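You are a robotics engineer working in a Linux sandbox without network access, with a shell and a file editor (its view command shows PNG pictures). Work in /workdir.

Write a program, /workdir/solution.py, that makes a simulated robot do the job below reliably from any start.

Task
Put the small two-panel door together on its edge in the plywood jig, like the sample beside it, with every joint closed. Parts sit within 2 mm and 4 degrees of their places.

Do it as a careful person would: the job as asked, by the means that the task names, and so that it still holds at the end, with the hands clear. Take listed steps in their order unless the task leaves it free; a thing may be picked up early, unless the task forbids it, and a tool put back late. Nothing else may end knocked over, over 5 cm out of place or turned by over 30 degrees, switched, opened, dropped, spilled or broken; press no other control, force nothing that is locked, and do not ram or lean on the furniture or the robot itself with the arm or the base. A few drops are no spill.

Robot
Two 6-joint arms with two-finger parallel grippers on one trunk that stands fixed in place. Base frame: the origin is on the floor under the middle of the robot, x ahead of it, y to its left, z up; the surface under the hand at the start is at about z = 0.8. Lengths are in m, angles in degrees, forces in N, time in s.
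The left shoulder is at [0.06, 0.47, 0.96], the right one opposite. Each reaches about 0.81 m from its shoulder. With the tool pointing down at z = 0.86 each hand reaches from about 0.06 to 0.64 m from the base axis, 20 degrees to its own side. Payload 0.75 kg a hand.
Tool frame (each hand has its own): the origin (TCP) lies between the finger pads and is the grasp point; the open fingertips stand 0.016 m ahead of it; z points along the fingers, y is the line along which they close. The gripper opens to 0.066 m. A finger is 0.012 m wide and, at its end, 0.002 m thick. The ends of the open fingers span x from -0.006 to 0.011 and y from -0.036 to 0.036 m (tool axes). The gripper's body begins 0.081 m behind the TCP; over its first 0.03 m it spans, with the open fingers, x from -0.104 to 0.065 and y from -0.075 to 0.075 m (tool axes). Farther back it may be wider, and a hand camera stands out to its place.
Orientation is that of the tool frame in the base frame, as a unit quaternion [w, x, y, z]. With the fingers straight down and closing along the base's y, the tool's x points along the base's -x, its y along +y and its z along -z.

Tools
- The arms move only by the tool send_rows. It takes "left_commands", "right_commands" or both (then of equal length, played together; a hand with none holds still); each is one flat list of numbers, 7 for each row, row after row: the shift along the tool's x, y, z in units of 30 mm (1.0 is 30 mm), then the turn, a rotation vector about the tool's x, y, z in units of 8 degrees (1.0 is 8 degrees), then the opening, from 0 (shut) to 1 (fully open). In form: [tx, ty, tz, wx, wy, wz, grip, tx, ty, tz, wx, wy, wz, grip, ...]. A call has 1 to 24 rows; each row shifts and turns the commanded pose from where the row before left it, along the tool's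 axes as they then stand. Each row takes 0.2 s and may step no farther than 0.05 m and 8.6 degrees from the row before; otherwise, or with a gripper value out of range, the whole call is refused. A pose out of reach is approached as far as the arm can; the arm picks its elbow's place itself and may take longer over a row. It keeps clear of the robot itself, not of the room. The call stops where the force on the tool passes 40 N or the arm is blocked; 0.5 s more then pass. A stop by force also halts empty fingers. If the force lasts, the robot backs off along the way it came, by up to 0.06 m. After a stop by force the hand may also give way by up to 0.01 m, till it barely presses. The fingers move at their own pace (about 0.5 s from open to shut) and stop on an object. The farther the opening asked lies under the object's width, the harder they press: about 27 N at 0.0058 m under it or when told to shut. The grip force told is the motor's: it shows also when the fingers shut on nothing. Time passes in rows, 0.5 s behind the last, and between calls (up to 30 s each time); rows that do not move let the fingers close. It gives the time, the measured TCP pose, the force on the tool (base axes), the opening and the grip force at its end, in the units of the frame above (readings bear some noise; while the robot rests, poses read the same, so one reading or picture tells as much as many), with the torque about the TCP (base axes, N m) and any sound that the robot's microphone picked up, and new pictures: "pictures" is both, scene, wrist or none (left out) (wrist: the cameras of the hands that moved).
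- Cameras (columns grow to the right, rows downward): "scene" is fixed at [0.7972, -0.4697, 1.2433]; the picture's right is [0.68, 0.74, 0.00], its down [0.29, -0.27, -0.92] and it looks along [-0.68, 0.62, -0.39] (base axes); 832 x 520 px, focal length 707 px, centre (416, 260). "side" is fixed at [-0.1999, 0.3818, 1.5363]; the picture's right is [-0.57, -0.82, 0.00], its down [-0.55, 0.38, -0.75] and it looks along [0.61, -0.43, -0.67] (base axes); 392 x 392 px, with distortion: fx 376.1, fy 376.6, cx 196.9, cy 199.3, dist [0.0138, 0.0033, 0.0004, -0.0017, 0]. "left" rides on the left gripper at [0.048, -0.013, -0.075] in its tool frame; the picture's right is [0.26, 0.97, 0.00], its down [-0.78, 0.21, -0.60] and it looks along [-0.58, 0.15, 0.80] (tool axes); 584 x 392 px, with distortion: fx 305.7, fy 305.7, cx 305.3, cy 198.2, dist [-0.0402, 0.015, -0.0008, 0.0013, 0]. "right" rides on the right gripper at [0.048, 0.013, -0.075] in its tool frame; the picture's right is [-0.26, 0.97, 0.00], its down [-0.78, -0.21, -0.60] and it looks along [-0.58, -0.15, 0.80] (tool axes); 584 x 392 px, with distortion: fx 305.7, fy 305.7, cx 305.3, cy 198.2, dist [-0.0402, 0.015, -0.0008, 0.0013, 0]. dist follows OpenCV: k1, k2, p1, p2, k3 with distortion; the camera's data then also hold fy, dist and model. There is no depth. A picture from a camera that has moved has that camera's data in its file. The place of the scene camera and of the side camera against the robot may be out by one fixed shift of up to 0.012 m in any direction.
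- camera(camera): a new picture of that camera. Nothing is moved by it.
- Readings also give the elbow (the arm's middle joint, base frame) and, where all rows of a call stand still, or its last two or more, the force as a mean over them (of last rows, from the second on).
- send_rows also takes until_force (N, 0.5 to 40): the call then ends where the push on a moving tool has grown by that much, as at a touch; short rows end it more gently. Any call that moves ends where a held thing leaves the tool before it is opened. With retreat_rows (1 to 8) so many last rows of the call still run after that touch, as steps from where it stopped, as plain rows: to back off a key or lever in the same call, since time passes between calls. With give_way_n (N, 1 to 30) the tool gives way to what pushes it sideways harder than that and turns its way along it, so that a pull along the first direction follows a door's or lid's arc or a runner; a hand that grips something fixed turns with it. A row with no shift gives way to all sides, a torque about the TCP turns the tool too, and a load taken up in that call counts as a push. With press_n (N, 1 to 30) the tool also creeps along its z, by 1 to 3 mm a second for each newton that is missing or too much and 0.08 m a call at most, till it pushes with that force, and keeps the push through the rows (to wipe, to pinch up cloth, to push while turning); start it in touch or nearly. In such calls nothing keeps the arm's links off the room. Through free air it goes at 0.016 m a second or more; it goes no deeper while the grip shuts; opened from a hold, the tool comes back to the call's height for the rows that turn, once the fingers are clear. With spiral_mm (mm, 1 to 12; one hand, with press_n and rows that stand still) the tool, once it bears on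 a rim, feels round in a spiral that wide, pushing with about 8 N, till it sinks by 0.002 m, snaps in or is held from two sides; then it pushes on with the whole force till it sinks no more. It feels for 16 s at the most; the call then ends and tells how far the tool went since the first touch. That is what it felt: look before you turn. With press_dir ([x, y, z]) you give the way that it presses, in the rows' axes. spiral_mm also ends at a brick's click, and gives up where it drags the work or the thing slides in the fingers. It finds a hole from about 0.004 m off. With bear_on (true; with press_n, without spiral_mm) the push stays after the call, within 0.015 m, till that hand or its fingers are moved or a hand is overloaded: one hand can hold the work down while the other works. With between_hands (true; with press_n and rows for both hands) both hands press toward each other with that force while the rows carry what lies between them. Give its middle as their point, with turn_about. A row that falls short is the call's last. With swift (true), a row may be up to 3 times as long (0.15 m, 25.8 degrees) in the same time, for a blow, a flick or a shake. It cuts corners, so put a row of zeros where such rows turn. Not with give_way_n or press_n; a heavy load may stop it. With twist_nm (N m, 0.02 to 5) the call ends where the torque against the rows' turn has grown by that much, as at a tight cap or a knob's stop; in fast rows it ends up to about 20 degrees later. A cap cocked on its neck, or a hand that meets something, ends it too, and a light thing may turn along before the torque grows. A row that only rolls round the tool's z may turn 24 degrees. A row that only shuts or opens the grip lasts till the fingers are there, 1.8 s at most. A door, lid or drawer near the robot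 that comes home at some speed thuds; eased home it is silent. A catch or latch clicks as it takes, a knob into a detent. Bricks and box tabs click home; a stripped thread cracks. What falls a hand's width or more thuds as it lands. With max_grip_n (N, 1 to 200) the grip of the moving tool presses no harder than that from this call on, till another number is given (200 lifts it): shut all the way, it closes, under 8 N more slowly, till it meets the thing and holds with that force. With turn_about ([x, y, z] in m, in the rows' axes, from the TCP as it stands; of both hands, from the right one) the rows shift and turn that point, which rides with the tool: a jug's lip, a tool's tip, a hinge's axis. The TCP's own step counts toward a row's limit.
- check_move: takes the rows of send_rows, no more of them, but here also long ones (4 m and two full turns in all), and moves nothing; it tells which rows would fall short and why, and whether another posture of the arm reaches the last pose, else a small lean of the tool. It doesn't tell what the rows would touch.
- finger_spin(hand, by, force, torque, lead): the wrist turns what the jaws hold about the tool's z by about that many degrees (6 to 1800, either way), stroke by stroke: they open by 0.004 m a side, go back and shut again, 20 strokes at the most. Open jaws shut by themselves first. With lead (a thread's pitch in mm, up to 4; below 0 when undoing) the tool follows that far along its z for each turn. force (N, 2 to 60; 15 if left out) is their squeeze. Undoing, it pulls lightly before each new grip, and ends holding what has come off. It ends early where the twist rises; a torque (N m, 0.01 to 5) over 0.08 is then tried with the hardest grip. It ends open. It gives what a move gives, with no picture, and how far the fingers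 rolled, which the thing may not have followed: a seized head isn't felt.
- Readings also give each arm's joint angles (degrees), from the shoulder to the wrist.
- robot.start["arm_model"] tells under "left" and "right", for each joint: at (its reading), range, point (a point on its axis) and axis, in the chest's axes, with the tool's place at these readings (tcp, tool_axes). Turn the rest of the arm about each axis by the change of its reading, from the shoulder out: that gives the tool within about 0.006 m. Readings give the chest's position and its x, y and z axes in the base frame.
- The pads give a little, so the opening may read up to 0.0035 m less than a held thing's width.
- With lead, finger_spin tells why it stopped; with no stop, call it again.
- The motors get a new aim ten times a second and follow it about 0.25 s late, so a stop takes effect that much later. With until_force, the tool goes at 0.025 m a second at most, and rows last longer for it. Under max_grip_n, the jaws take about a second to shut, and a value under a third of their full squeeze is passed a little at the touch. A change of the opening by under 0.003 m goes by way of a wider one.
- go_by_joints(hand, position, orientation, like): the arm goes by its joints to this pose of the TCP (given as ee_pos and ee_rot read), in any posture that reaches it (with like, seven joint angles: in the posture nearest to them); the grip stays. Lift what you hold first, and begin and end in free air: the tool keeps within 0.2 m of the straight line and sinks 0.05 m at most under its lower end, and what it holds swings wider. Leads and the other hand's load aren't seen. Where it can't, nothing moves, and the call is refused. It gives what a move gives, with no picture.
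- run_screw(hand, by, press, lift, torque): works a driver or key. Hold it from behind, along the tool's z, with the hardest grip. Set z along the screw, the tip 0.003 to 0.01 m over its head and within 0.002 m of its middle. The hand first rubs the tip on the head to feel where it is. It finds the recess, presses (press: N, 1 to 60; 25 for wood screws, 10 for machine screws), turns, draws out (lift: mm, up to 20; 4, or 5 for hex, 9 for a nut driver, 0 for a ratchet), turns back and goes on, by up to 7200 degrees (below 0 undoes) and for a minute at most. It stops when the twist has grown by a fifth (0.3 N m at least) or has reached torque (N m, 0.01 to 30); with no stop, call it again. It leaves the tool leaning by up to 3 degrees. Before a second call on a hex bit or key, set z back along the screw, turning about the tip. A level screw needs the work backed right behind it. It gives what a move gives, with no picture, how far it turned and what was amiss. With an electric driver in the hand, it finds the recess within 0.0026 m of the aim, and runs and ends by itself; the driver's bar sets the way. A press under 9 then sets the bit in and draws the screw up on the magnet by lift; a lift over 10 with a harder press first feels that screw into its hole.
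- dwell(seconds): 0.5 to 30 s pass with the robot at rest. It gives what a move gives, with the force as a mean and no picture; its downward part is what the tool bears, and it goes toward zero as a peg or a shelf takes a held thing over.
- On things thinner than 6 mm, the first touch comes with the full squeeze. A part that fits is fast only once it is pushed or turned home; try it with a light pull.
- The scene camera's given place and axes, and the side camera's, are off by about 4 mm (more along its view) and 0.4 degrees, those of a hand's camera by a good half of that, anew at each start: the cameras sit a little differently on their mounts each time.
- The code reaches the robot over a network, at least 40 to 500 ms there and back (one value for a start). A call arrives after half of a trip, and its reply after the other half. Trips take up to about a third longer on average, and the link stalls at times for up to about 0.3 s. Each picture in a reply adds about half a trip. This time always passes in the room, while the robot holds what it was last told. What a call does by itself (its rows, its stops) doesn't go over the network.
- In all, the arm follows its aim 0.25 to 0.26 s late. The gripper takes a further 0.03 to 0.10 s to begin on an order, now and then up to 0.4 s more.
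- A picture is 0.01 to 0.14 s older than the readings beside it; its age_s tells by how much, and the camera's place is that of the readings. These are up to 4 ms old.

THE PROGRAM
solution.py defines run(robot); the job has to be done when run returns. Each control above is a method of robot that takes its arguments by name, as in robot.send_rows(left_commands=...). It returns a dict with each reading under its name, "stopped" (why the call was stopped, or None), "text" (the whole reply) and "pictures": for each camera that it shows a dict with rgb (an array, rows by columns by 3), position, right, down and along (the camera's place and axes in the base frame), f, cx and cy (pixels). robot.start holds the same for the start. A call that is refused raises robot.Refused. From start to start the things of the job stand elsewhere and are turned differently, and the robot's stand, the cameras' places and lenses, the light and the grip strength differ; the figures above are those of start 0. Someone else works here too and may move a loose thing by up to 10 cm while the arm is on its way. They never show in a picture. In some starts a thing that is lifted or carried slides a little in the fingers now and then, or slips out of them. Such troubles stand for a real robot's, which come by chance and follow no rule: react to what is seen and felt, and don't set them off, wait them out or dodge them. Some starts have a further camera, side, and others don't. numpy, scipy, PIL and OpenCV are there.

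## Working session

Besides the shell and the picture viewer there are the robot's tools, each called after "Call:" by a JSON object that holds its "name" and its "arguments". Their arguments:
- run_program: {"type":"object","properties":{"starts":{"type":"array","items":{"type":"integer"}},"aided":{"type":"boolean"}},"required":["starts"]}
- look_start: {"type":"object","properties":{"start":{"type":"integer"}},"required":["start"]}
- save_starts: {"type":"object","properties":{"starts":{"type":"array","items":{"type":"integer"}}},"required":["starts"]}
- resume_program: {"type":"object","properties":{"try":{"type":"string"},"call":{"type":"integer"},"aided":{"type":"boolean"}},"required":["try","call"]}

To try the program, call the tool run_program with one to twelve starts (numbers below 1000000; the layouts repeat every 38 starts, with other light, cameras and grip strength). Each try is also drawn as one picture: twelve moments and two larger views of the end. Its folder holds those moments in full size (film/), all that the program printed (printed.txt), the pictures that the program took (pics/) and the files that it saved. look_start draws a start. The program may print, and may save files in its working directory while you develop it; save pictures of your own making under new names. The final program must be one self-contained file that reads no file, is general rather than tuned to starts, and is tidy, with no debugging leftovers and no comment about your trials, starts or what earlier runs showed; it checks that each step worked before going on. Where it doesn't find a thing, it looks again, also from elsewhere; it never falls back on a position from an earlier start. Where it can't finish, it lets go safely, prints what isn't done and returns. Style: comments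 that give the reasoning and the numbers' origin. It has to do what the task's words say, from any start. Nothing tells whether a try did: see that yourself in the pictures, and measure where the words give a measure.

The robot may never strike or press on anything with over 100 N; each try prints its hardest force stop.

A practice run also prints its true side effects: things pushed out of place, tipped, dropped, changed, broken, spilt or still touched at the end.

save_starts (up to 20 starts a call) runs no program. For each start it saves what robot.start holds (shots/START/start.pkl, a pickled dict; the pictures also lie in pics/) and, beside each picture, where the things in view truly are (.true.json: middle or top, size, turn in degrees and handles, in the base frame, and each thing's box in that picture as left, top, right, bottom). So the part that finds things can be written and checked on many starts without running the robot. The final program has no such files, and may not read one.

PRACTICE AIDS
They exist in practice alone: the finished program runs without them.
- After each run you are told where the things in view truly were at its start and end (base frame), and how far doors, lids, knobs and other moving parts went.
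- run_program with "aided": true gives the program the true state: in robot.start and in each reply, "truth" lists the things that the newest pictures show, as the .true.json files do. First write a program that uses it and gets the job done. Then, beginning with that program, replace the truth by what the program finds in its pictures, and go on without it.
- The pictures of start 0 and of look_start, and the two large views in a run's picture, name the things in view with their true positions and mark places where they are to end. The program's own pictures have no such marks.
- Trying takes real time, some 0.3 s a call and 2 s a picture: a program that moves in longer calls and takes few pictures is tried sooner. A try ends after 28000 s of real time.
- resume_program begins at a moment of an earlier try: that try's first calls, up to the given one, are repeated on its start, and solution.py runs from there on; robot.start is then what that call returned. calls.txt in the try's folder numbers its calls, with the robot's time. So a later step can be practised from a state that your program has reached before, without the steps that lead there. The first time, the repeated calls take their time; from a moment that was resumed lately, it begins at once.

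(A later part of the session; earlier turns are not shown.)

```bash
cd /workdir; mkdir -p v; cat > mont.py <<'EOF'
import sys, cv2, numpy as np
def mont(files, cols, out, scale=1.0, labels=None):
    ims=[cv2.imread(f) if isinstance(f,str) else f for f in files]
    h=max(i.shape[0] for i in ims); w=max(i.shape[1] for i in ims)
    rows=(len(ims)+cols-1)//cols
    M=np.zeros((rows*h,cols*w,3),np.uint8)
    for k,i in enumerate(ims):
        M[(k//cols)*h:(k//cols)*h+i.shape[0],(k%cols)*w:(k%cols)*w+i.shape[1]]=i
        if labels: cv2.putText(M,str(labels[k]),((k%cols)*w+5,(k//cols)*h+22),0,0.7,(0,255,0),2)
    if scale!=1: M=cv2.resize(M,None,fx=scale,fy=scale,interpolation=cv2.INTER_AREA if scale<1 else cv2.INTER_CUBIC)
    cv2.imwrite(out,M)
EOF
python3 -c "
from mont import *
mont([f'shots/{s}/pics/000_scene.png' for s in [1,2,3,4]],2,'v/a.png',labels=[1,2,3,4])
mont([f'shots/{s}/pics/000_scene.png' for s in [5,11,13,26]],2,'v/b.png',labels=[5,11,13,26])
import json,glob
for s in range(33,38):
    T={}
    for f in glob.glob(f'/workdir/shots/{s}/pics/*.true.json'):
        for t in json.load(open(f))['things']:
            T[(t['name'],tuple(t['centre']))]=t
    print('---',s)
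    for k in sorted(T): t=T[k]; print('  ',t['name'],t['centre'],t['yaw'],t['tilt'])
"; ls shots/*/pics/000_side.png | wc -l
```

```text
--- 33
   cross rail [0.276, -0.196, 0.817] -85.0 90
   door stile [0.275, -0.036, 0.817] -84.0 180
   door stile [0.349, 0.005, 0.817] -92.0 0
   end rail [0.457, -0.336, 0.809] 117.0 90
   end rail [0.467, -0.218, 0.809] 179.0 90
   paper-wrapped board [0.702, 0.062, 0.815] -90.0 0
   raised panel [0.282, 0.22, 0.861] -90.0 0
   raised panel [0.338, 0.22, 0.861] -90.0 0
   sample door [0.445, 0.27, 0.897] -90.0 0
   small pigeonhole drawer [0.75, 0.09, 0.857] -178.0 0
--- 34
   cross rail [0.432, -0.334, 0.809] -74.0 90
   door stile [0.234, -0.091, 0.817] -89.0 180
   door stile [0.333, -0.029, 0.817] -94.0 0
   dyed maple slat [0.56, -0.545, 0.828] -89.0 0
   end rail [0.301, -0.324, 0.809] -96.0 90
   end rail [0.362, -0.206, 0.809] -89.0 90
   raised panel [0.282, 0.22, 0.861] -90.0 0
   raised panel [0.338, 0.22, 0.861] -90.0 0
   sample door [0.445, 0.27, 0.897] -90.0 0
   small pigeonhole drawer [0.74, -0.151, 0.857] -1.0 0
--- 35
   cross rail [0.272, -0.321, 0.809] -25.0 90
   door stile [0.267, 0.009, 0.817] -105.0 180
   door stile [0.344, 0.032, 0.817] -94.0 0
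   end rail [0.325, -0.153, 0.809] 94.0 90
   end rail [0.421, -0.167, 0.824] 111.0 81
   paper-wrapped board [0.702, 0.112, 0.815] -90.0 0
   raised panel [0.282, 0.27, 0.861] -90.0 0
   raised panel [0.338, 0.27, 0.861] -90.0 0
   sample door [0.445, 0.32, 0.897] -90.0 0
--- 36
   cross rail [0.508, -0.169, 0.837] -13.0 90
   door stile [0.345, -0.079, 0.817] -94.0 180
   door stile [0.424, 0.005, 0.817] -81.0 0
   end rail [0.432, -0.344, 0.809] 106.0 90
   end rail [0.448, -0.212, 0.825] -149.0 74
   raised panel [0.382, 0.22, 0.861] -90.0 0
   raised panel [0.438, 0.22, 0.861] -90.0 0
   sample door [0.545, 0.27, 0.897] -90.0 0
--- 37
   cross rail [0.35, -0.377, 0.869] 37.0 0
   door stile [0.361, -0.111, 0.817] -102.0 180
   door stile [0.437, -0.139, 0.817] -82.0 0
   end rail [0.448, -0.452, 0.809] -117.0 90
   end rail [0.479, -0.327, 0.83] -148.0 69
   raised panel [0.382, 0.12, 0.861] -90.0 0
   raised panel [0.438, 0.12, 0.861] -90.0 0
   sample door [0.545, 0.17, 0.897] -90.0 0
38
```

View /workdir/v/a.png

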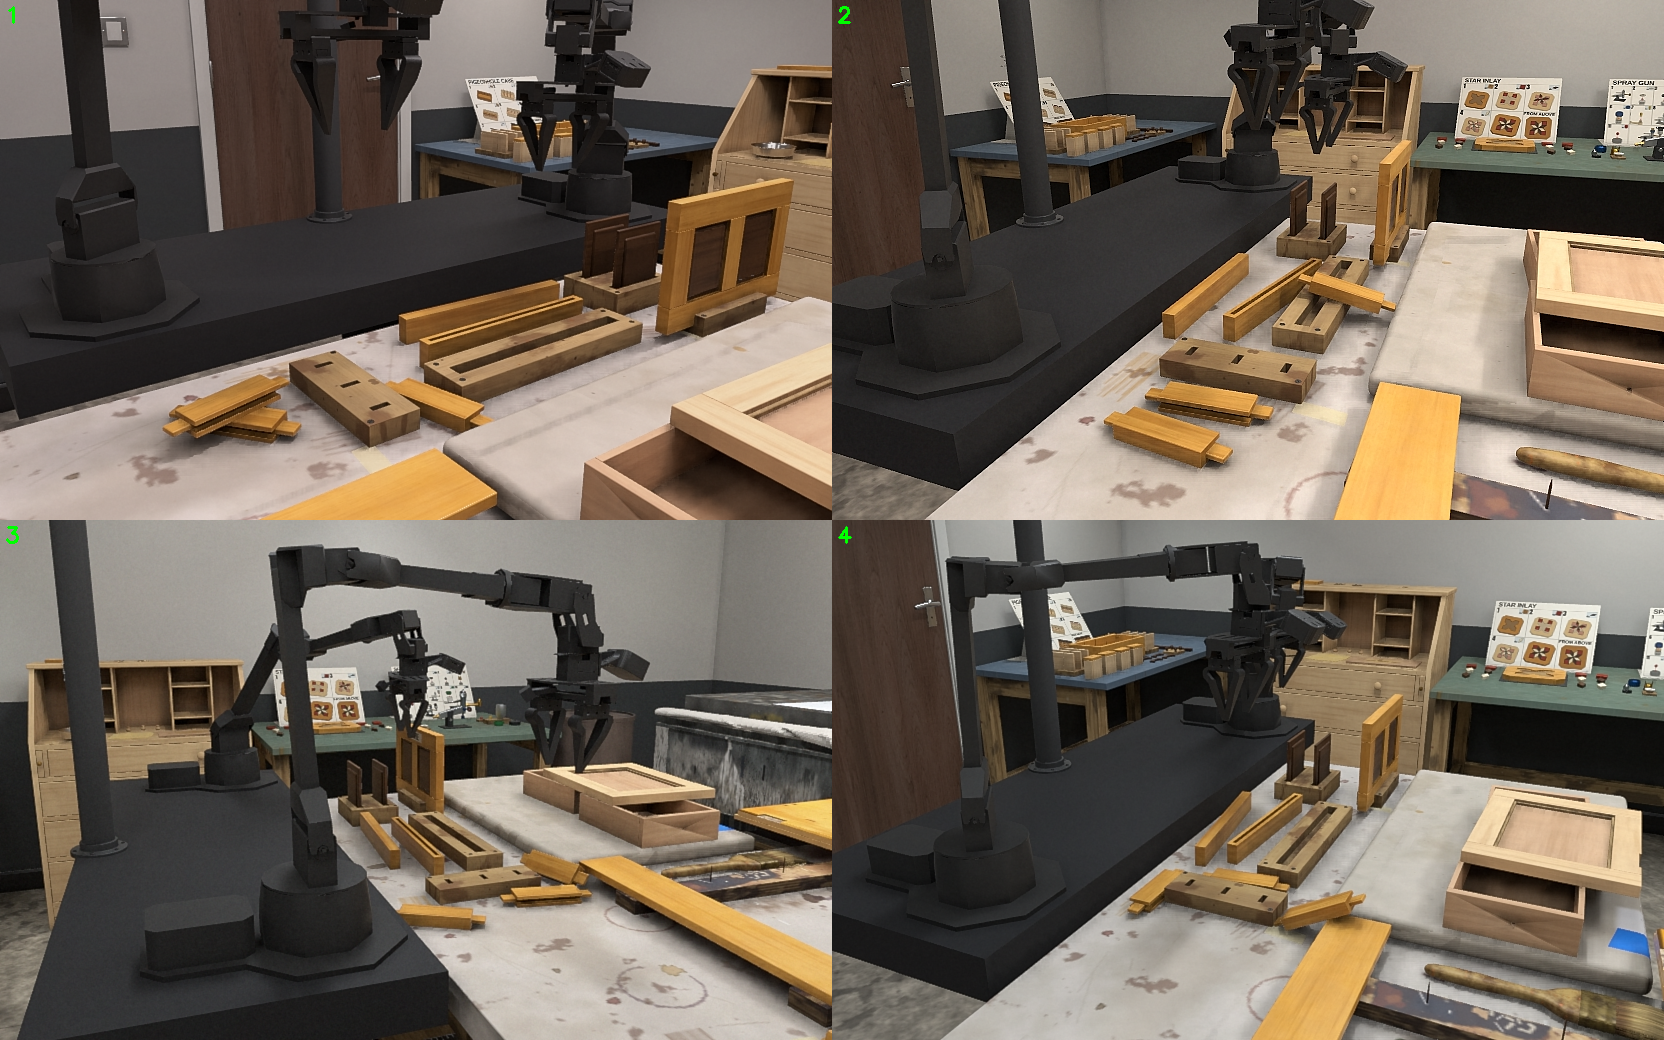

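View /workdir/v/b.png

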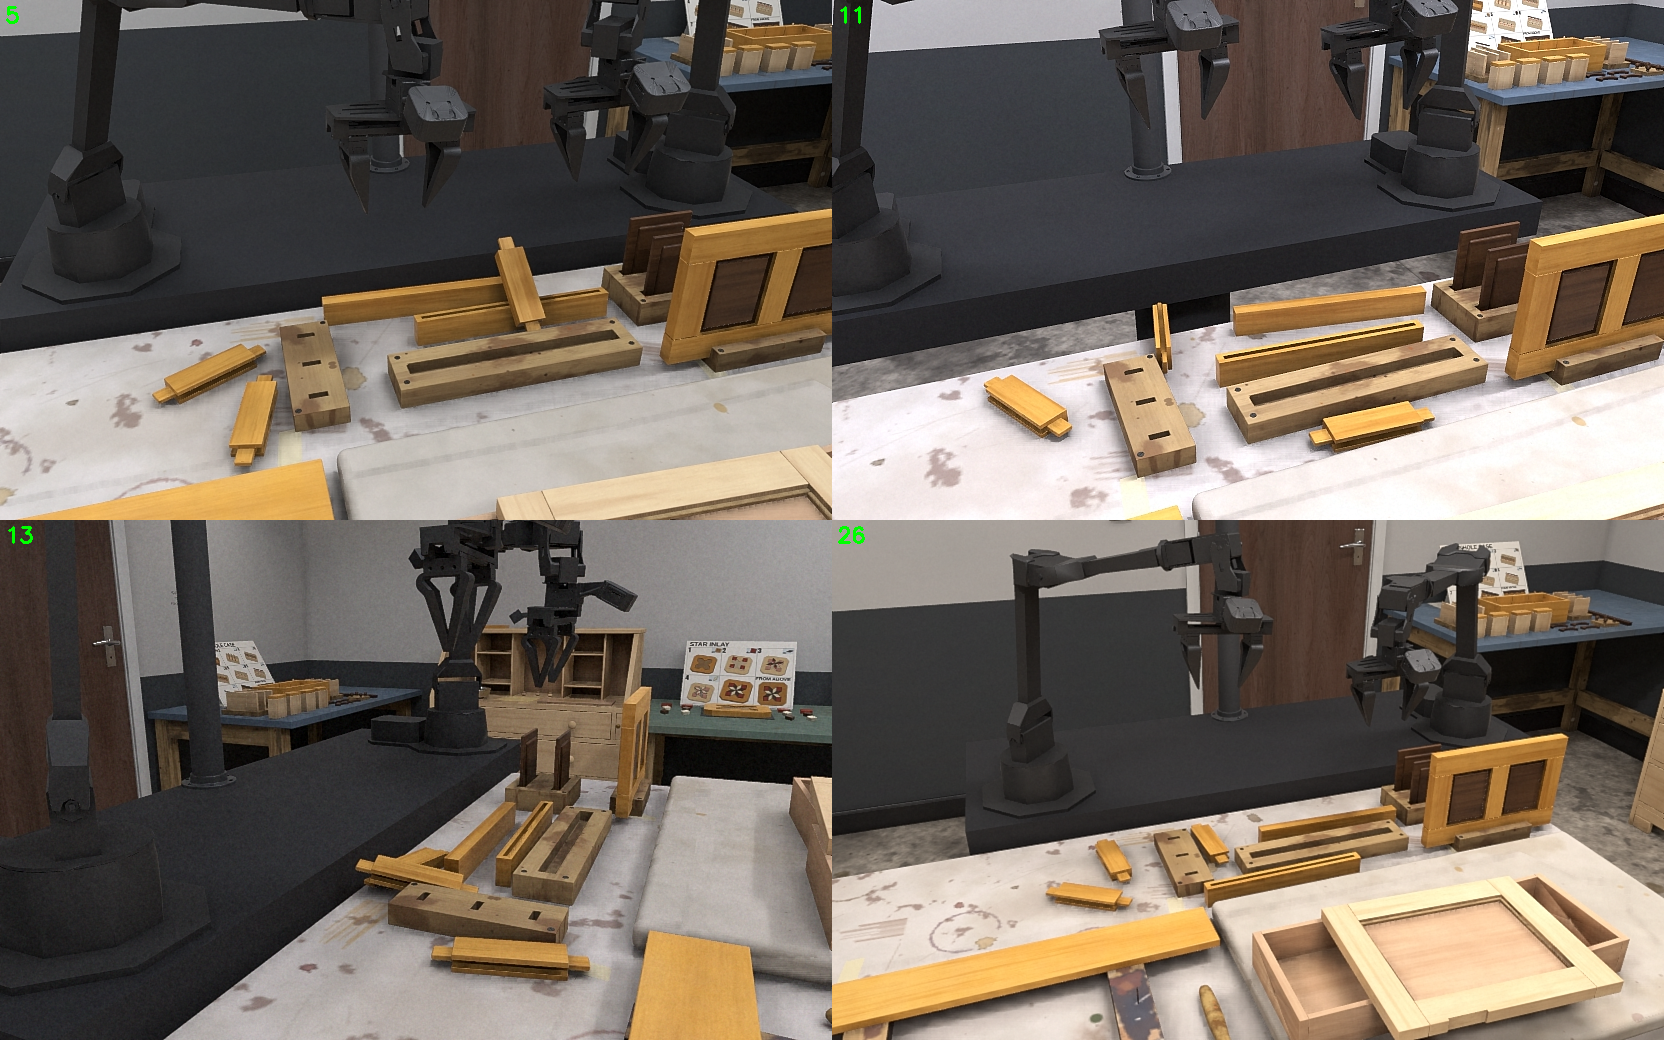

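```bash
cd /workdir; python3 -c "
from mont import *
import cv2
a=cv2.imread('shots/0/pics/000_scene.png')[160:520,260:832]
cv2.imwrite('v/a.png',cv2.resize(a,None,fx=3,fy=3,interpolation=cv2.INTER_CUBIC))
mont([f'shots/{s}/pics/000_{h}.png' for s in [0,1,2] for h in ['right','left']],2,'v/b.png',scale=1.3)
"
```

```text
(no output)
```

View /workdir/v/a.png

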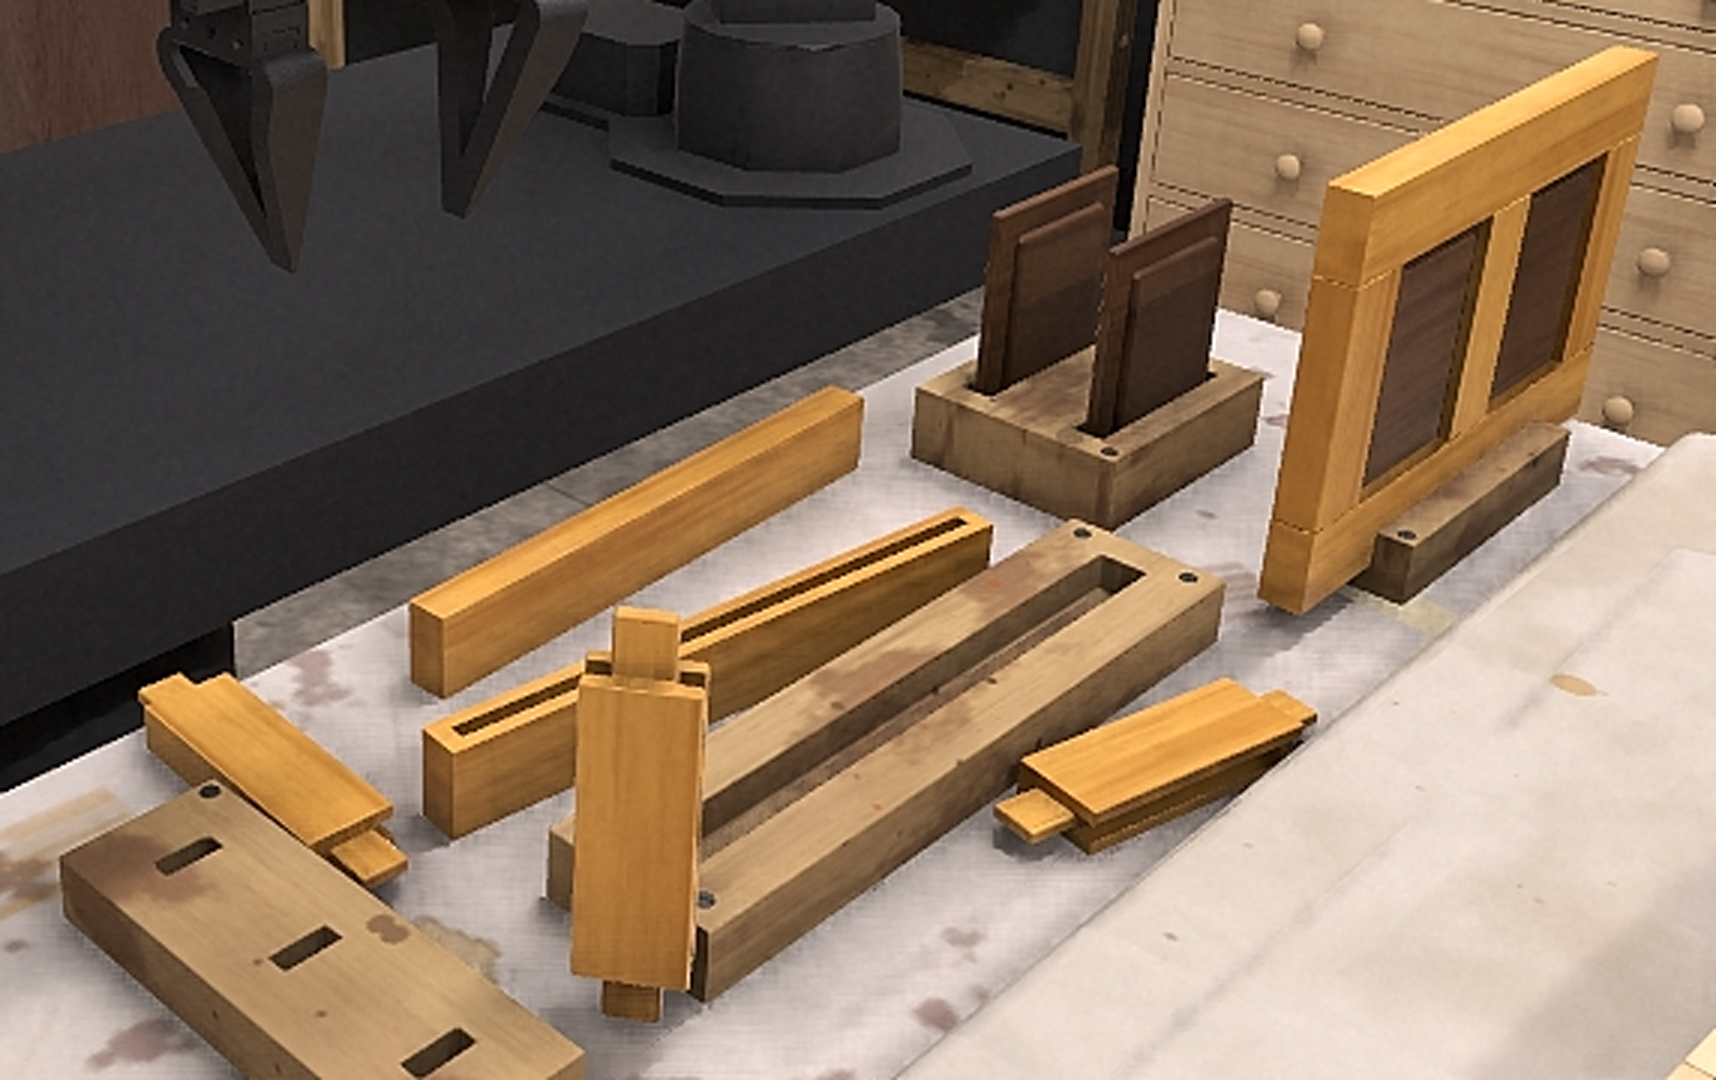

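View /workdir/v/b.png

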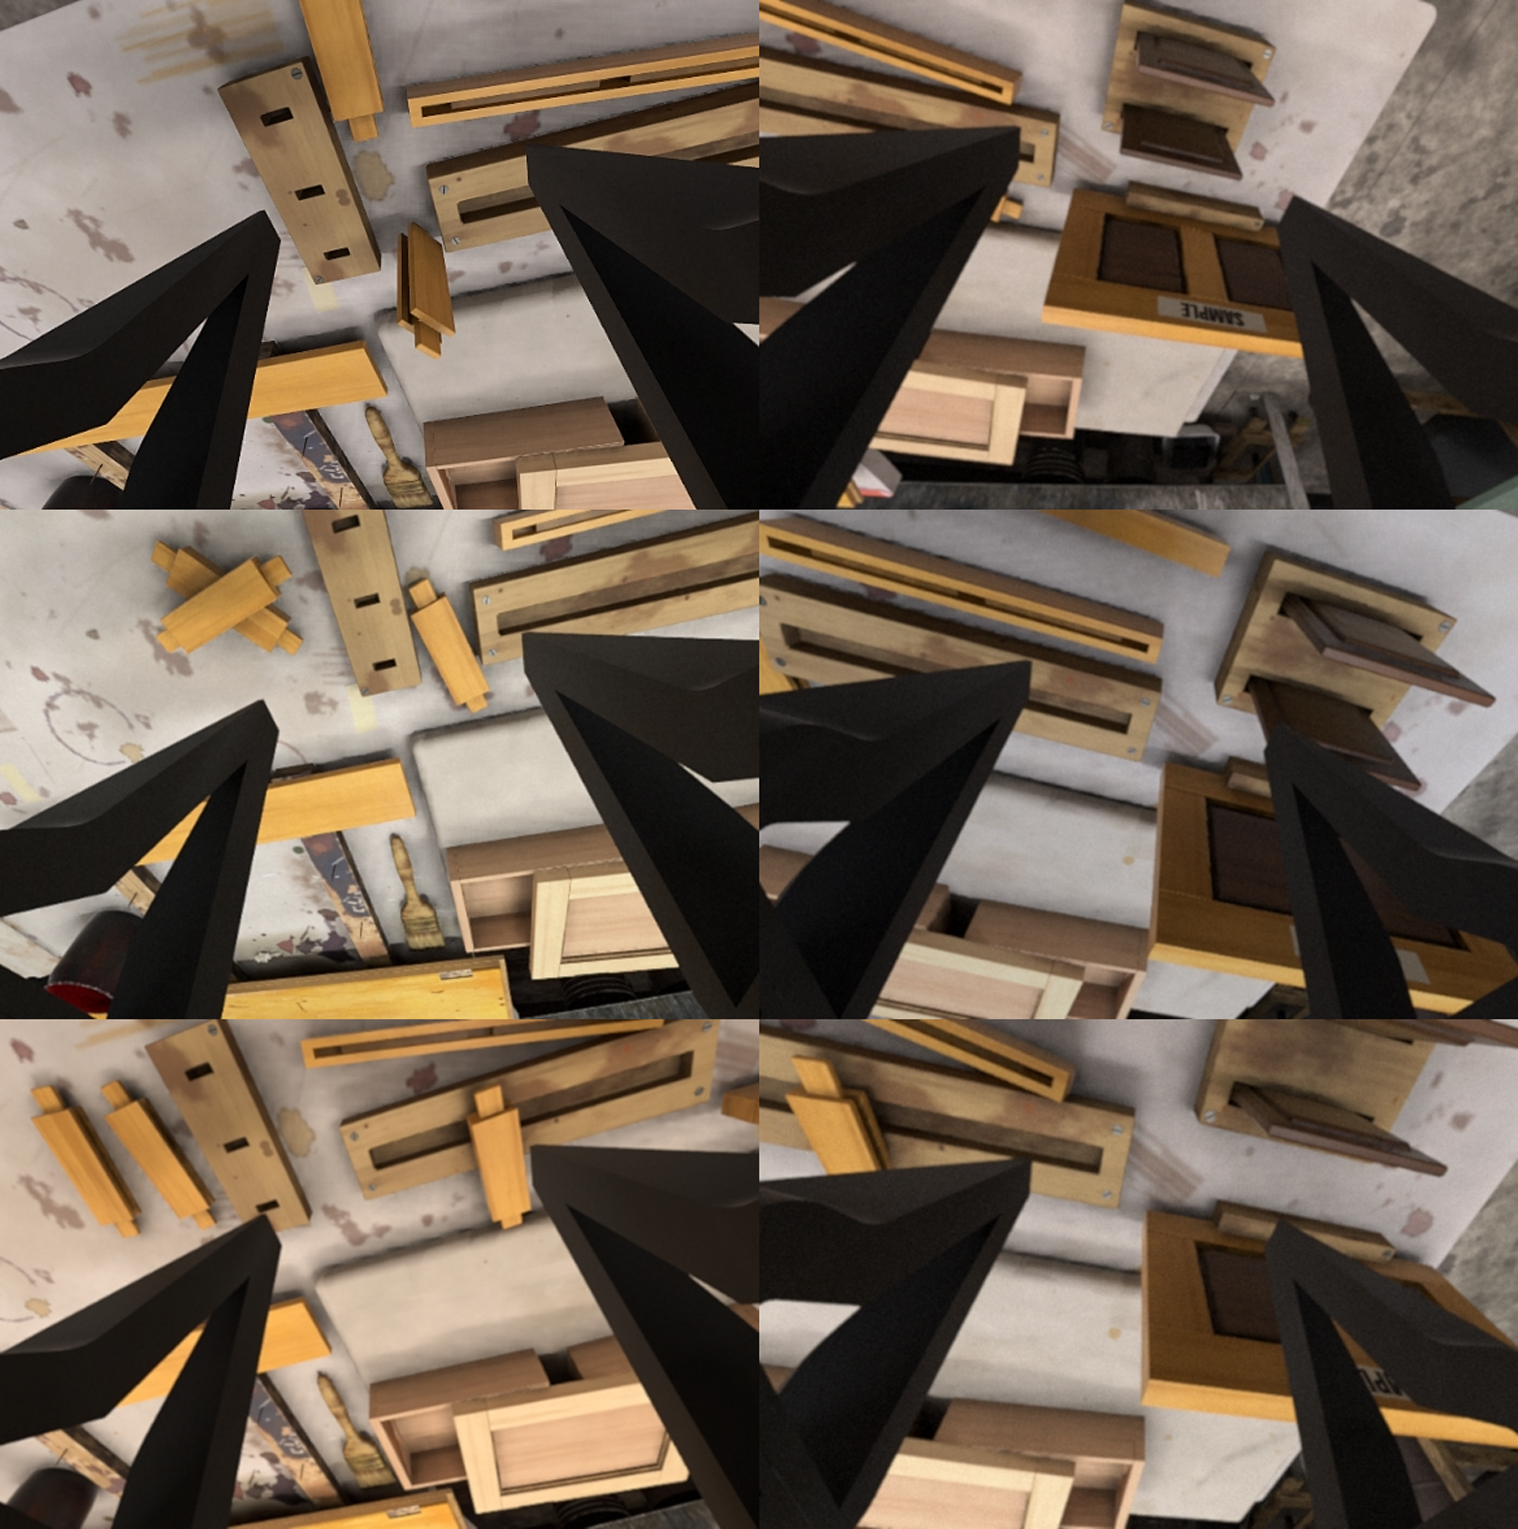

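```bash
cd /workdir; mkdir -p dev; cat > dev/base0.py <<'EOF'
import numpy as np, pickle, time, os, sys
from scipy.spatial.transform import Rotation as Rot
LOG=[]
def q2R(q): return Rot.from_quat([q[1],q[2],q[3],q[0]]).as_matrix()
def R2q(R):
    q=Rot.from_matrix(R).as_quat(); return [float(q[3]),float(q[0]),float(q[1]),float(q[2])]
def rv(v): return Rot.from_rotvec(v).as_matrix()
def Rz(d): return rv([0,0,np.radians(d)])
def Ry(d): return rv([0,np.radians(d),0])
def Rx(d): return rv([np.radians(d),0,0])
DOWN=np.diag([-1.,1,-1])
class Bot:
    def __init__(s,robot):
        s.r=robot; s.last=robot.start; LOG.append(('start',{},robot.start))
        s.cmd={h:(np.array(s.last[h+'_ee_pos']),q2R(s.last[h+'_ee_rot'])) for h in('left','right')}
        s.grip={'left':1.,'right':1.}
    def call(s,name,**kw):
        o=getattr(s.r,name)(**kw); LOG.append((name,kw,o))
        if 'left_ee_pos' in o or 'right_ee_pos' in o: s.last={**s.last,**o}
        return o
    def pose(s,h): return np.array(s.last[h+'_ee_pos']),q2R(s.last[h+'_ee_rot'])
    def move(s,h,p,R,grip=None,step=0.03,astep=8,still=0,**kw):
        p0,R0=s.cmd[h]; p=np.array(p,float)
        if grip is not None: s.grip[h]=grip
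        w=Rot.from_matrix(R0.T@R).as_rotvec()
        n=max(1,int(np.ceil(max(np.linalg.norm(p-p0)/step,np.degrees(np.linalg.norm(w))/astep))))
        rows=[]
        for i in range(n):
            Ri=R0@rv(w*i/n)
            rows.append(list(Ri.T@(p-p0)/n/0.03)+list(np.degrees(w)/n/8)+[s.grip[h]])
        rows+=[[0]*6+[s.grip[h]]]*still
        for k in range(0,len(rows),24):
            kk=dict(kw)
            if k+24<len(rows): kk.pop('pictures',None)
            o=s.call('send_rows',**{h+'_commands':[float(x) for r in rows[k:k+24] for x in r]},**kk)
            if o['stopped']: print('STOP',o['stopped']); break
        s.cmd[h]=(p,R)
        pm,Rm=s.pose(h)
        print(h,'t',o['t'],'err mm',np.round((pm-p)*1e3,1),'deg',np.round(np.degrees(Rot.from_matrix(Rm@R.T).as_rotvec()),2),'F',o[h+'_ft_force'],'gap',o[h+'_finger_gap'],o[h+'_joint angles'])
        return o
def save(): pickle.dump(LOG,open('log.pkl','wb'))
def truth(b,name): return [t for t in b.r.start['truth'] if t['name']==name]
EOF
cat dev/base0.py > solution.py; cat >> solution.py <<'EOF'
def run(robot):
    print(os.getcwd(), os.path.exists('/workdir/dev/base0.py'), os.cpu_count(), sys.version)
    print([a for a in dir(robot) if not a.startswith('_')])
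    print(robot.start['truth'])
    b=Bot(robot)
    try:
        o=b.move('left',[0.33,0.26,1.02],DOWN,pictures='wrist'); print(o['text'])
        o=b.move('right',[0.33,-0.11,0.88],DOWN,pictures='wrist')
        o=b.move('right',[0.30,-0.13,0.87],Rz(-80)@DOWN,pictures='wrist')
        o=b.move('right',[0.30,-0.11,0.98],DOWN)
        o=b.move('right',[0.40,0.05,0.98],Ry(30)@DOWN,pictures='wrist')
        o=b.move('right',[0.40,0.05,0.90],Ry(30)@DOWN,pictures='wrist')
        o=b.move('right',[0.40,-0.03,0.88],Ry(30)@DOWN,pictures='wrist')
        o=b.move('right',[0.40,0.13,0.88],Ry(30)@DOWN,pictures='wrist')
        o=b.move('right',[0.45,0.1,0.98],Ry(20)@DOWN,pictures='wrist')
        o=b.move('right',[0.48,0.1,0.87],DOWN,pictures='wrist')
        o=b.move('right',[0.40,0.0,1.0],DOWN,pictures='wrist')
        o=b.move('right',[0.41,-0.096,0.95],Ry(-20)@DOWN,pictures='wrist')
        o=b.move('right',[0.40,-0.2,1.0],DOWN)
        o=b.move('right',[0.39,-0.2,0.88],Ry(20)@DOWN,pictures='wrist')
        o=b.move('right',[0.36,-0.3,1.0],DOWN)
        o=b.move('left',[0.34,0.32,0.97],Ry(20)@DOWN,pictures='wrist')
        o=b.move('left',[0.35,0.24,1.0],Rz(70)@DOWN,pictures='wrist')
        o=b.move('left',[0.35,0.2,0.95],Rz(70)@DOWN,pictures='wrist')
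        o=b.move('left',[0.35,0.2,1.03],DOWN)
        o=b.move('left',[0.38,0.33,1.0],Ry(-20)@DOWN,pictures='both'); print(o['text'])
        o=b.call('camera',camera='side'); print(o.keys())
        o=b.call('check_move',left_commands=[0,0,-10,0,0,0,1]); print(o)
    finally: save()
EOF
```

```text
(no output)
```

Call:
{"name": "run_program", "arguments": {"starts": [0], "aided": true}}

```text
start 0: the program ran to its end; ended at 34 s after 22 calls; force stops 0; side effects: none; picture: runs/003_start0/film.png
truly, at the start (base frame, m): door stile middle [0.381, 0.051, 0.817], turned -97.0 degrees; end rail middle [0.516, 0.12, 0.809], turned -13.0 degrees; end rail middle [0.314, -0.11, 0.809], turned 86.0 degrees; cross rail middle [0.471, -0.096, 0.869], turned -145.0 degrees; raised panel middle [0.332, 0.32, 0.861], turned -90.0 degrees; raised panel middle [0.388, 0.32, 0.861], turned -90.0 degrees; door stile middle [0.297, 0.103, 0.817], turned -88.0 degrees; sample door middle [0.495, 0.37, 0.897], turned -90.0 degrees
truly, at the end (base frame, m): door stile middle [0.381, 0.051, 0.817], turned -97.0 degrees; end rail middle [0.516, 0.12, 0.809], turned -13.0 degrees; end rail middle [0.314, -0.11, 0.809], turned 86.0 degrees; cross rail middle [0.526, -0.144, 0.817], turned -159.0 degrees; raised panel middle [0.332, 0.32, 0.861], turned -90.0 degrees; raised panel middle [0.388, 0.32, 0.861], turned -90.0 degrees; door stile middle [0.297, 0.103, 0.817], turned -88.0 degrees; sample door middle [0.495, 0.37, 0.897], turned -90.0 degrees; dyed maple slat middle [0.61, -0.445, 0.828], turned -89.0 degrees; new maple spindle middle [0.42, -0.755, 0.851], turned -90.0 degrees; paper-wrapped board middle [0.752, 0.162, 0.815],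 turned -90.0 degrees
, 43.1]
left t 33.9 err mm [ 0.7 -2.8 -1.6] deg [0.11 0.77 0.02] F [4.3, -2.9, 1.8] gap 0.066 [29.4, -10.6, 0.0, 115.9, -11.0, 58.5, 33.7]
t: 33.9
left_ee_pos: [0.3807, 0.3272, 0.9984]
left_ee_rot: [0.167, 0.0, 0.986, 0.001]
left_ft_force: [4.3, -2.9, 1.8]
left_ft_torque: [0.02, 0.11, 0.03]
left_finger_gap: 0.066
left_grasp_force: 0.1
left_joint angles: [29.4, -10.6, 0.0, 115.9, -11.0, 58.5, 33.7]
left_elbow: [0.0629, 0.468, 1.2659]
right_ee_pos: [0.304, -0.4323, 0.9715]
right_ee_rot: [0.105, 0.001, 0.994, 0.009]
right_ft_force: [2.1, 1.7, 0.0]
right_ft_torque: [0.02, -0.07, -0.01]
right_finger_gap: 0.066
right_grasp_force: 0.1
right_joint angles: [9.7, -26.7, 0.0, 133.7, -1.2, 61.0, 10.2]
right_elbow: [-0.02, -0.4839, 1.2549]
left joints allow a turn about the tool's z of: [210.0, -140.0]
chest position: [-0.0001, -0.0, 0.9602]
chest axes: [[1.0, 0.0, 0.0], [0.0, 1.0, 0.0], [0.0, 0.0, 1.0]]
dict_keys(['stopped', 'text', 'taken', 'truth', 'pictures'])
{'stopped': None, 'text': 'every row is in reach', 'every row is in reach': '', 'truth': [{'name': 'door stile', 'centre': [0.381, 0.051, 0.817], 'size': [0.26, 0.018, 0.035], 'yaw': -97.0, 'tilt': 0, 'foot_top_z': [0.8, 0.835]}, {'name': 'end rail', 'centre': [0.516, 0.12, 0.809], 'size': [0.035, 0.018, 0.138], 'yaw': -13.0, 'tilt': 90, 'foot_top_z': [0.8, 0.818]}, {'name': 'end rail', 'centre': [0.314, -0.11, 0.809], 'size': [0.035, 0.018, 0.138], 'yaw': 86.0, 'tilt': 90, 'foot_top_z': [0.8, 0.818]}, {'name': 'cross rail', 'centre': [0.526, -0.144, 0.817], 'size': [0.034, 0.018, 0.138], 'yaw': -159.0, 'tilt': 90, 'foot_top_z': [0.8, 0.834]}, {'name': 'raised panel', 'centre': [0.332, 0.32, 0.861], 'size': [0.093, 0.013, 0.115], 'yaw': -90.0, 'tilt': 0, 'foot_top_z': [0.804, 0.919]}, {'name': 'raised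 panel', 'centre': [0.388, 0.32, 0.861], 'size': [0.093, 0.013, 0.115], 'yaw': -90.0, 'tilt': 0, 'foot_top_z': [0.804, 0.919]}, {'name': 'door stile', 'centre': [0.297, 0.103, 0.817], 'size': [0.26, 0.018, 0.035], 'yaw': -88.0, 'tilt': 180, 'foot_top_z': [0.8, 0.835]}, {'name': 'sample door', 'centre': [0.495, 0.37, 0.897], 'size': [0.26, 0.018, 0.17], 'yaw': -90.0, 'tilt': 0, 'foot_top_z': [0.812, 0.982]}, {'name': 'dyed maple slat', 'centre': [0.61, -0.445, 0.828], 'size': [0.54, 0.08, 0.012], 'yaw': -89.0, 'tilt': 0, 'foot_top_z': [0.822, 0.834]}, {'name': 'paper-wrapped board', 'centre': [0.752, 0.162, 0.815], 'size': [0.646, 0.4, 0.031], 'yaw': -90.0, 'tilt': 0, 'foot_top_z': [0.8, 0.831]}], 'pictures': {}}
```

```bash
cd /workdir; ls runs/003_start0 runs/003_start0/*/; cut -c1-260 runs/003_start0/printed.txt | head -60; cat runs/003_start0/calls.txt | cut -c1-200
```

```text
runs/003_start0:
calls.txt
film
film.png
log.pkl
pics
printed.txt
solution.py

runs/003_start0/film/:
00_0s.png
01_6s.png
02_6s.png
03_11s.png
04_17s.png
05_17s.png
06_23s.png
07_23s.png
08_29s.png
09_34s.png
10_34s.png
11_34s.png

runs/003_start0/pics/:
000_left.json
000_left.png
000_right.json
000_right.png
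000_scene.json
000_scene.png
000_side.json
000_side.png
001_left.json
001_left.png
002_right.json
002_right.png
003_right.json
003_right.png
006_right.json
006_right.png
007_right.json
007_right.png
009_right.json
009_right.png
010_right.json
010_right.png
011_right.json
011_right.png
012_right.json
012_right.png
014_right.json
014_right.png
015_right.json
015_right.png
017_right.json
017_right.png
020_left.json
020_left.png
021_left.json
021_left.png
023_left.json
023_left.png
025_left.json
025_left.png
025_scene.json
025_scene.png
026_side.json
026_side.png
/workdir/runs/003_start0 True 2 3.13.15 (main, Aug  5 2026, 12:25:43) [GCC 15.3.0]
['Refused', 'start']
[{'name': 'door stile', 'centre': [0.381, 0.051, 0.817], 'size': [0.26, 0.018, 0.035], 'yaw': -97.0, 'tilt': 0, 'foot_top_z': [0.8, 0.835]}, {'name': 'end rail', 'centre': [0.516, 0.12, 0.809], 'size': [0.035, 0.018, 0.138], 'yaw': -13.0, 'tilt': 90, 'foot_top
left t 1.4 err mm [1.2 1.1 5.5] deg [-0.11 -0.23  0.  ] F [0.5, 0.8, 2.4] gap 0.066 [37.6, -3.0, 0.0, 100.1, 0.0, 82.7, 37.5]
t: 1.4
left_ee_pos: [0.3312, 0.2611, 1.0255]
left_ee_rot: [0.002, 0.0, 1.0, -0.001]
left_ft_force: [0.5, 0.8, 2.4]
left_ft_torque: [0.07, 0.03, 0.0]
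left_finger_gap: 0.066
left_grasp_force: 0.0
left_joint angles: [37.6, -3.0, 0.0, 100.1, 0.0, 82.7, 37.5]
left_elbow: [0.095, 0.443, 1.263]
right_ee_pos: [0.3434, -0.0783, 1.0167]
right_ee_rot: [-0.004, -0.002, 1.0, -0.006]
right_ft_force: [2.4, 3.8, 1.9]
right_ft_torque: [-0.1, 0.14, 0.0]
right_finger_gap: 0.066
right_grasp_force: 0.1
right_joint angles: [54.1, 26.3, 0.0, 61.0, 0.0, 93.4, 53.9]
right_elbow: [0.169, -0.3191, 1.2021]
left joints allow a turn about the tool's z of: [210.0, -130.0]
chest position: [-0.0001, -0.0, 0.9602]
chest axes: [[1.0, 0.0, 0.0], [0.0, 1.0, 0.0], [0.0, 0.0, 1.0]]
right t 3.0 err mm [0.3 2.6 4.9] deg [ 0.11 -0.11  0.23] F [1.4, 2.5, 1.5] gap 0.066 [53.3, 24.5, 0.0, 89.9, 0.1, 65.6, 53.0]
right t 5.8 err mm [ 1.6  0.4 -3.8] deg [-0.28  0.38  0.14] F [3.8, 3.4, -2.3] gap 0.066 [54.6, 20.6, 0.0, 100.3, 0.2, 59.5, 134.3]
right t 8.7 err mm [ 0.4 -1.9 -8.8] deg [-0.69  0.57 -0.46] F [-0.2, -1.0, -3.0] gap 0.066 [56.1, 16.2, 0.0, 85.5, 0.1, 79.3, 56.5]
right t 10.1 err mm [-46.7 -74.1   1.8] deg [  0.22 -14.13  -0.06] F [-5.8, -6.6, -2.0] gap 0.066 [52.0, 53.9, 0.0, 19.6, 14.0, 115.6, 57.1]
right t 11.3 err mm [-27.3 -71.7   8.9] deg [  0.53 -14.13  -0.26] F [-3.5, -1.8, 1.0] gap 0.066 [50.5, 54.4, 0.0, 32.8, 12.9, 102.4, 52.2]
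right t 12.5 err mm [-23.  -73.4  -5.1] deg [ -0.5  -12.98  -0.1 ] F [7.3, 7.1, -0.9] gap 0.066 [44.4, 40.0, 0.0, 66.6, 11.6, 86.1, 42.5]
right t 13.9 err mm [ -23.6 -137.2    4.1] deg [  0.11 -14.02  -0.03] F [-6.2, -7.1, 0.0] gap 0.066 [51.2, 63.8, 0.0, 19.1, 13.1, 106.9, 53.9]
right t 15.3 err mm [ -55.4 -132.5  -22.4] deg [ -1.15 -11.05   0.09] F [-0.1, 1.7, -4.2] gap 0.066 [50.3, 58.7, 0.0, 14.0, 6.8, 113.9, 52.8]
right t 16.8 err mm [ -30.6 -133.3   -3.3] deg [ -0.34 -11.25   0.11] F [7.1, 8.3, 0.5] gap 0.066 [51.3, 48.8, 0.0, 50.8, -9.3, 73.8, 53.3]
right t 18.7 err mm [ -54.8 -131.8  -23. ] deg [  0.23 -12.05   0.  ] F [4.4, 6.0, 0.9] gap 0.066 [54.1, 12.7, 0.0, 90.3, -10.1, 70.1, 57.0]
right t 20.1 err mm [ -48.3 -131.3  -17.7] deg [ -0.19 -11.47  -0.27] F [3.9, 4.2, -0.2] gap 0.066 [51.0, -0.2, 0.0, 121.9, -36.3, 43.6, 74.7]
right t 21.5 err mm [ -60.1 -134.7  -25. ] deg [ -0.11 -11.48   0.11] F [-0.4, 0.4, -4.2] gap 0.066 [29.4, -12.9, 0.0, 121.3, -6.4, 61.8, 31.7]
right t 23.1 err mm [ -35.6 -132.7  -16.4] deg [  0.45 -12.09  -0.08] F [-4.9, -1.8, 0.1] gap 0.066 [22.9, 10.2, 0.0, 117.5, 4.0, 59.5, 20.6]
right t 25.0 err mm [ -54.6 -131.4  -28.1] deg [  1.03 -12.06  -0.11] F [4.7, 2.0, 1.5] gap 0.066 [9.8, -26.4, 0.0, 133.5, -1.2, 60.9, 10.4]
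left t 26.1 err mm [ 0.8 -0.6  3.7] deg [-0.34 -0.89  0.06] F [-0.6, 0.2, 1.2] gap 0.066 [23.4, 6.0, 0.0, 101.3, 7.7, 90.2, 22.2]
left t 28.7 err mm [-2.   1.  -2.7] deg [0.23 0.86 0.05] F [-2.3, 1.8, -1.4] gap 0.066 [38.3, 3.3, 0.0, 98.0, 0.3, 79.5, 108.4]
left t 29.9 err mm [0.  0.4 4.2] deg [-0.35 -0.1   0.21] F [0.2, -0.8, 1.1] gap 0.066 [42.8, 9.8, 0.0, 98.0, 0.1, 72.0, 112.9]
left t 32.3 err mm [ 0.4  0.5 -8.5] deg [1.15 0.92 0.34] F [0.4, 0.0, -4.1] gap 0.066 [42.9, 8.3, 0.0, 86.9, -0.2, 86.2, 43.1]
left t 33.9 err mm [ 0.7 -2.8 -1.6] deg [0.11 0.77 0.02] F [4.3, -2.9, 1.8] gap 0.066 [29.4, -10.6, 0.0, 115.9, -11.0, 58.5, 33.7]
t: 33.9
left_ee_pos: [0.3807, 0.3272, 0.9984]
left_ee_rot: [0.167, 0.0, 0.986, 0.001]
left_ft_force: [4.3, -2.9, 1.8]
left_ft_torque: [0.02, 0.11, 0.03]
left_finger_gap: 0.066
left_grasp_force: 0.1
left_joint angles: [29.4, -10.6, 0.0, 115.9, -11.0, 58.5, 33.7]
left_elbow: [0.0629, 0.468, 1.2659]
right_ee_pos: [0.304, -0.4323, 0.9715]
right_ee_rot: [0.105, 0.001, 0.994, 0.009]
right_ft_force: [2.1, 1.7, 0.0]
right_ft_torque: [0.02, -0.07, -0.01]
right_finger_gap: 0.066
right_grasp_force: 0.1
right_joint angles: [9.7, -26.7, 0.0, 133.7, -1.2, 61.0, 10.2]
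right_elbow: [-0.02, -0.4839, 1.2549]
1 1.4 s send_rows
2 3.0 s send_rows
3 5.8 s send_rows
4 8.7 s send_rows
5 10.1 s send_rows
6 11.3 s send_rows
7 12.5 s send_rows
8 13.9 s send_rows
9 15.3 s send_rows
10 16.8 s send_rows
11 18.7 s send_rows
12 20.1 s send_rows
13 21.5 s send_rows
14 23.1 s send_rows
15 25.0 s send_rows
16 26.1 s send_rows
17 28.7 s send_rows
18 29.9 s send_rows
19 32.3 s send_rows
20 33.9 s send_rows
21 34.0 s camera
22 34.0 s check_move
```

View /workdir/runs/003_start0/film.png

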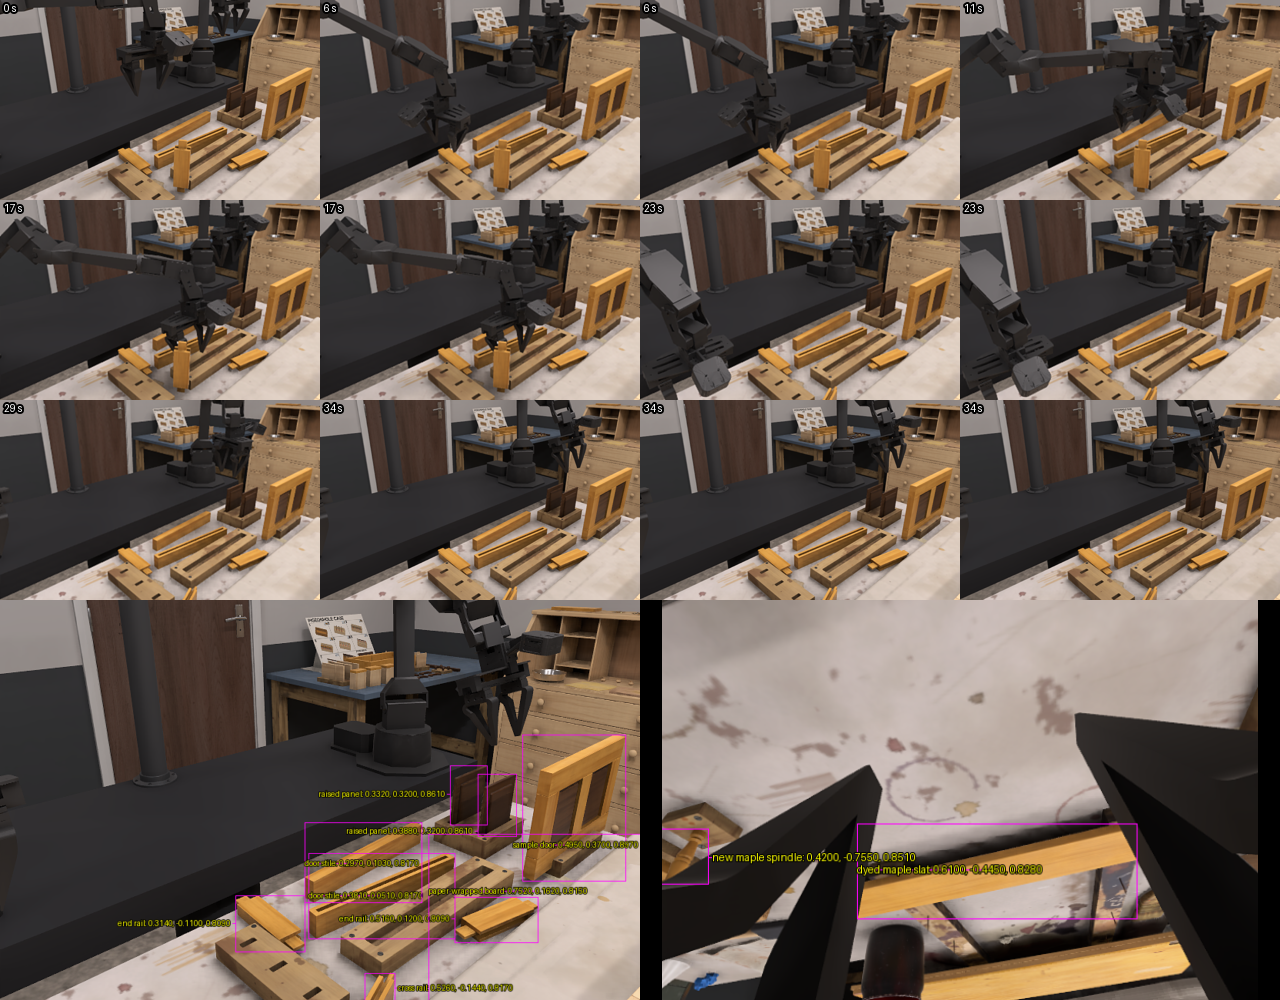

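```bash
cd /workdir; python3 -c "
import pickle
L=pickle.load(open('runs/003_start0/log.pkl','rb'))
print(L[5][2]['text']); print(L[5][2].keys()); print(L[21][2]['text'], L[21][2]['taken'])
from mont import *
mont([f'runs/003_start0/pics/{n}.png' for n in ['002_right','003_right','007_right','009_right','010_right','012_right']],2,'v/a.png',scale=1.5)
mont([f'runs/003_start0/pics/{n}.png' for n in ['020_left','021_left','023_left','025_left']],2,'v/b.png',scale=1.5)
"
```

```text
t: 10.1
left_ee_pos: [0.3306, 0.2611, 1.0237]
left_ee_rot: [0.0, 0.0, 1.0, 0.0]
left_ft_force: [0.2, 0.2, 1.0]
left_ft_torque: [0.07, 0.05, 0.0]
left_finger_gap: 0.066
left_grasp_force: 0.1
left_joint angles: [37.7, -2.8, 0.0, 100.4, 0.0, 82.5, 37.6]
left_elbow: [0.095, 0.443, 1.263]
right_ee_pos: [0.3533, -0.0241, 0.9818]
right_ee_rot: [-0.138, 0.0, 0.99, 0.002]
right_ft_force: [-5.8, -6.6, -2.0]
right_ft_torque: [0.08, -0.12, -0.08]
right_finger_gap: 0.066
right_grasp_force: 0.2
right_joint angles: [52.0, 53.9, 0.0, 19.6, 14.0, 115.6, 57.1]
right_elbow: [0.2309, -0.251, 1.089]
right hand out of reach, approached as far as the arm can: row 4 (row 4: the arm is stretched; short by 0.007 m and 1.0 degrees)
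right joints allow a turn about the tool's z of: [110.0, -230.0]
chest position: [-0.0001, -0.0, 0.9602]
chest axes: [[1.0, 0.0, 0.0], [0.0, 1.0, 0.0], [0.0, 0.0, 1.0]]
dict_keys(['stopped', 'text', 't', 'left_ee_pos', 'left_ee_rot', 'left_ft_force', 'left_ft_torque', 'left_finger_gap', 'left_grasp_force', 'left_joint angles', 'left_elbow', 'right_ee_pos', 'right_ee_rot', 'right_ft_force', 'right_ft_torque', 'right_finger_gap', 'right_grasp_force', 'right_joint angles', 'right_elbow', 'right hand out of reach, approached as far as the arm can', "right joints allow a turn about the tool's z of", 'chest position', 'chest axes', 'truth', 'pictures'])
taken 
```

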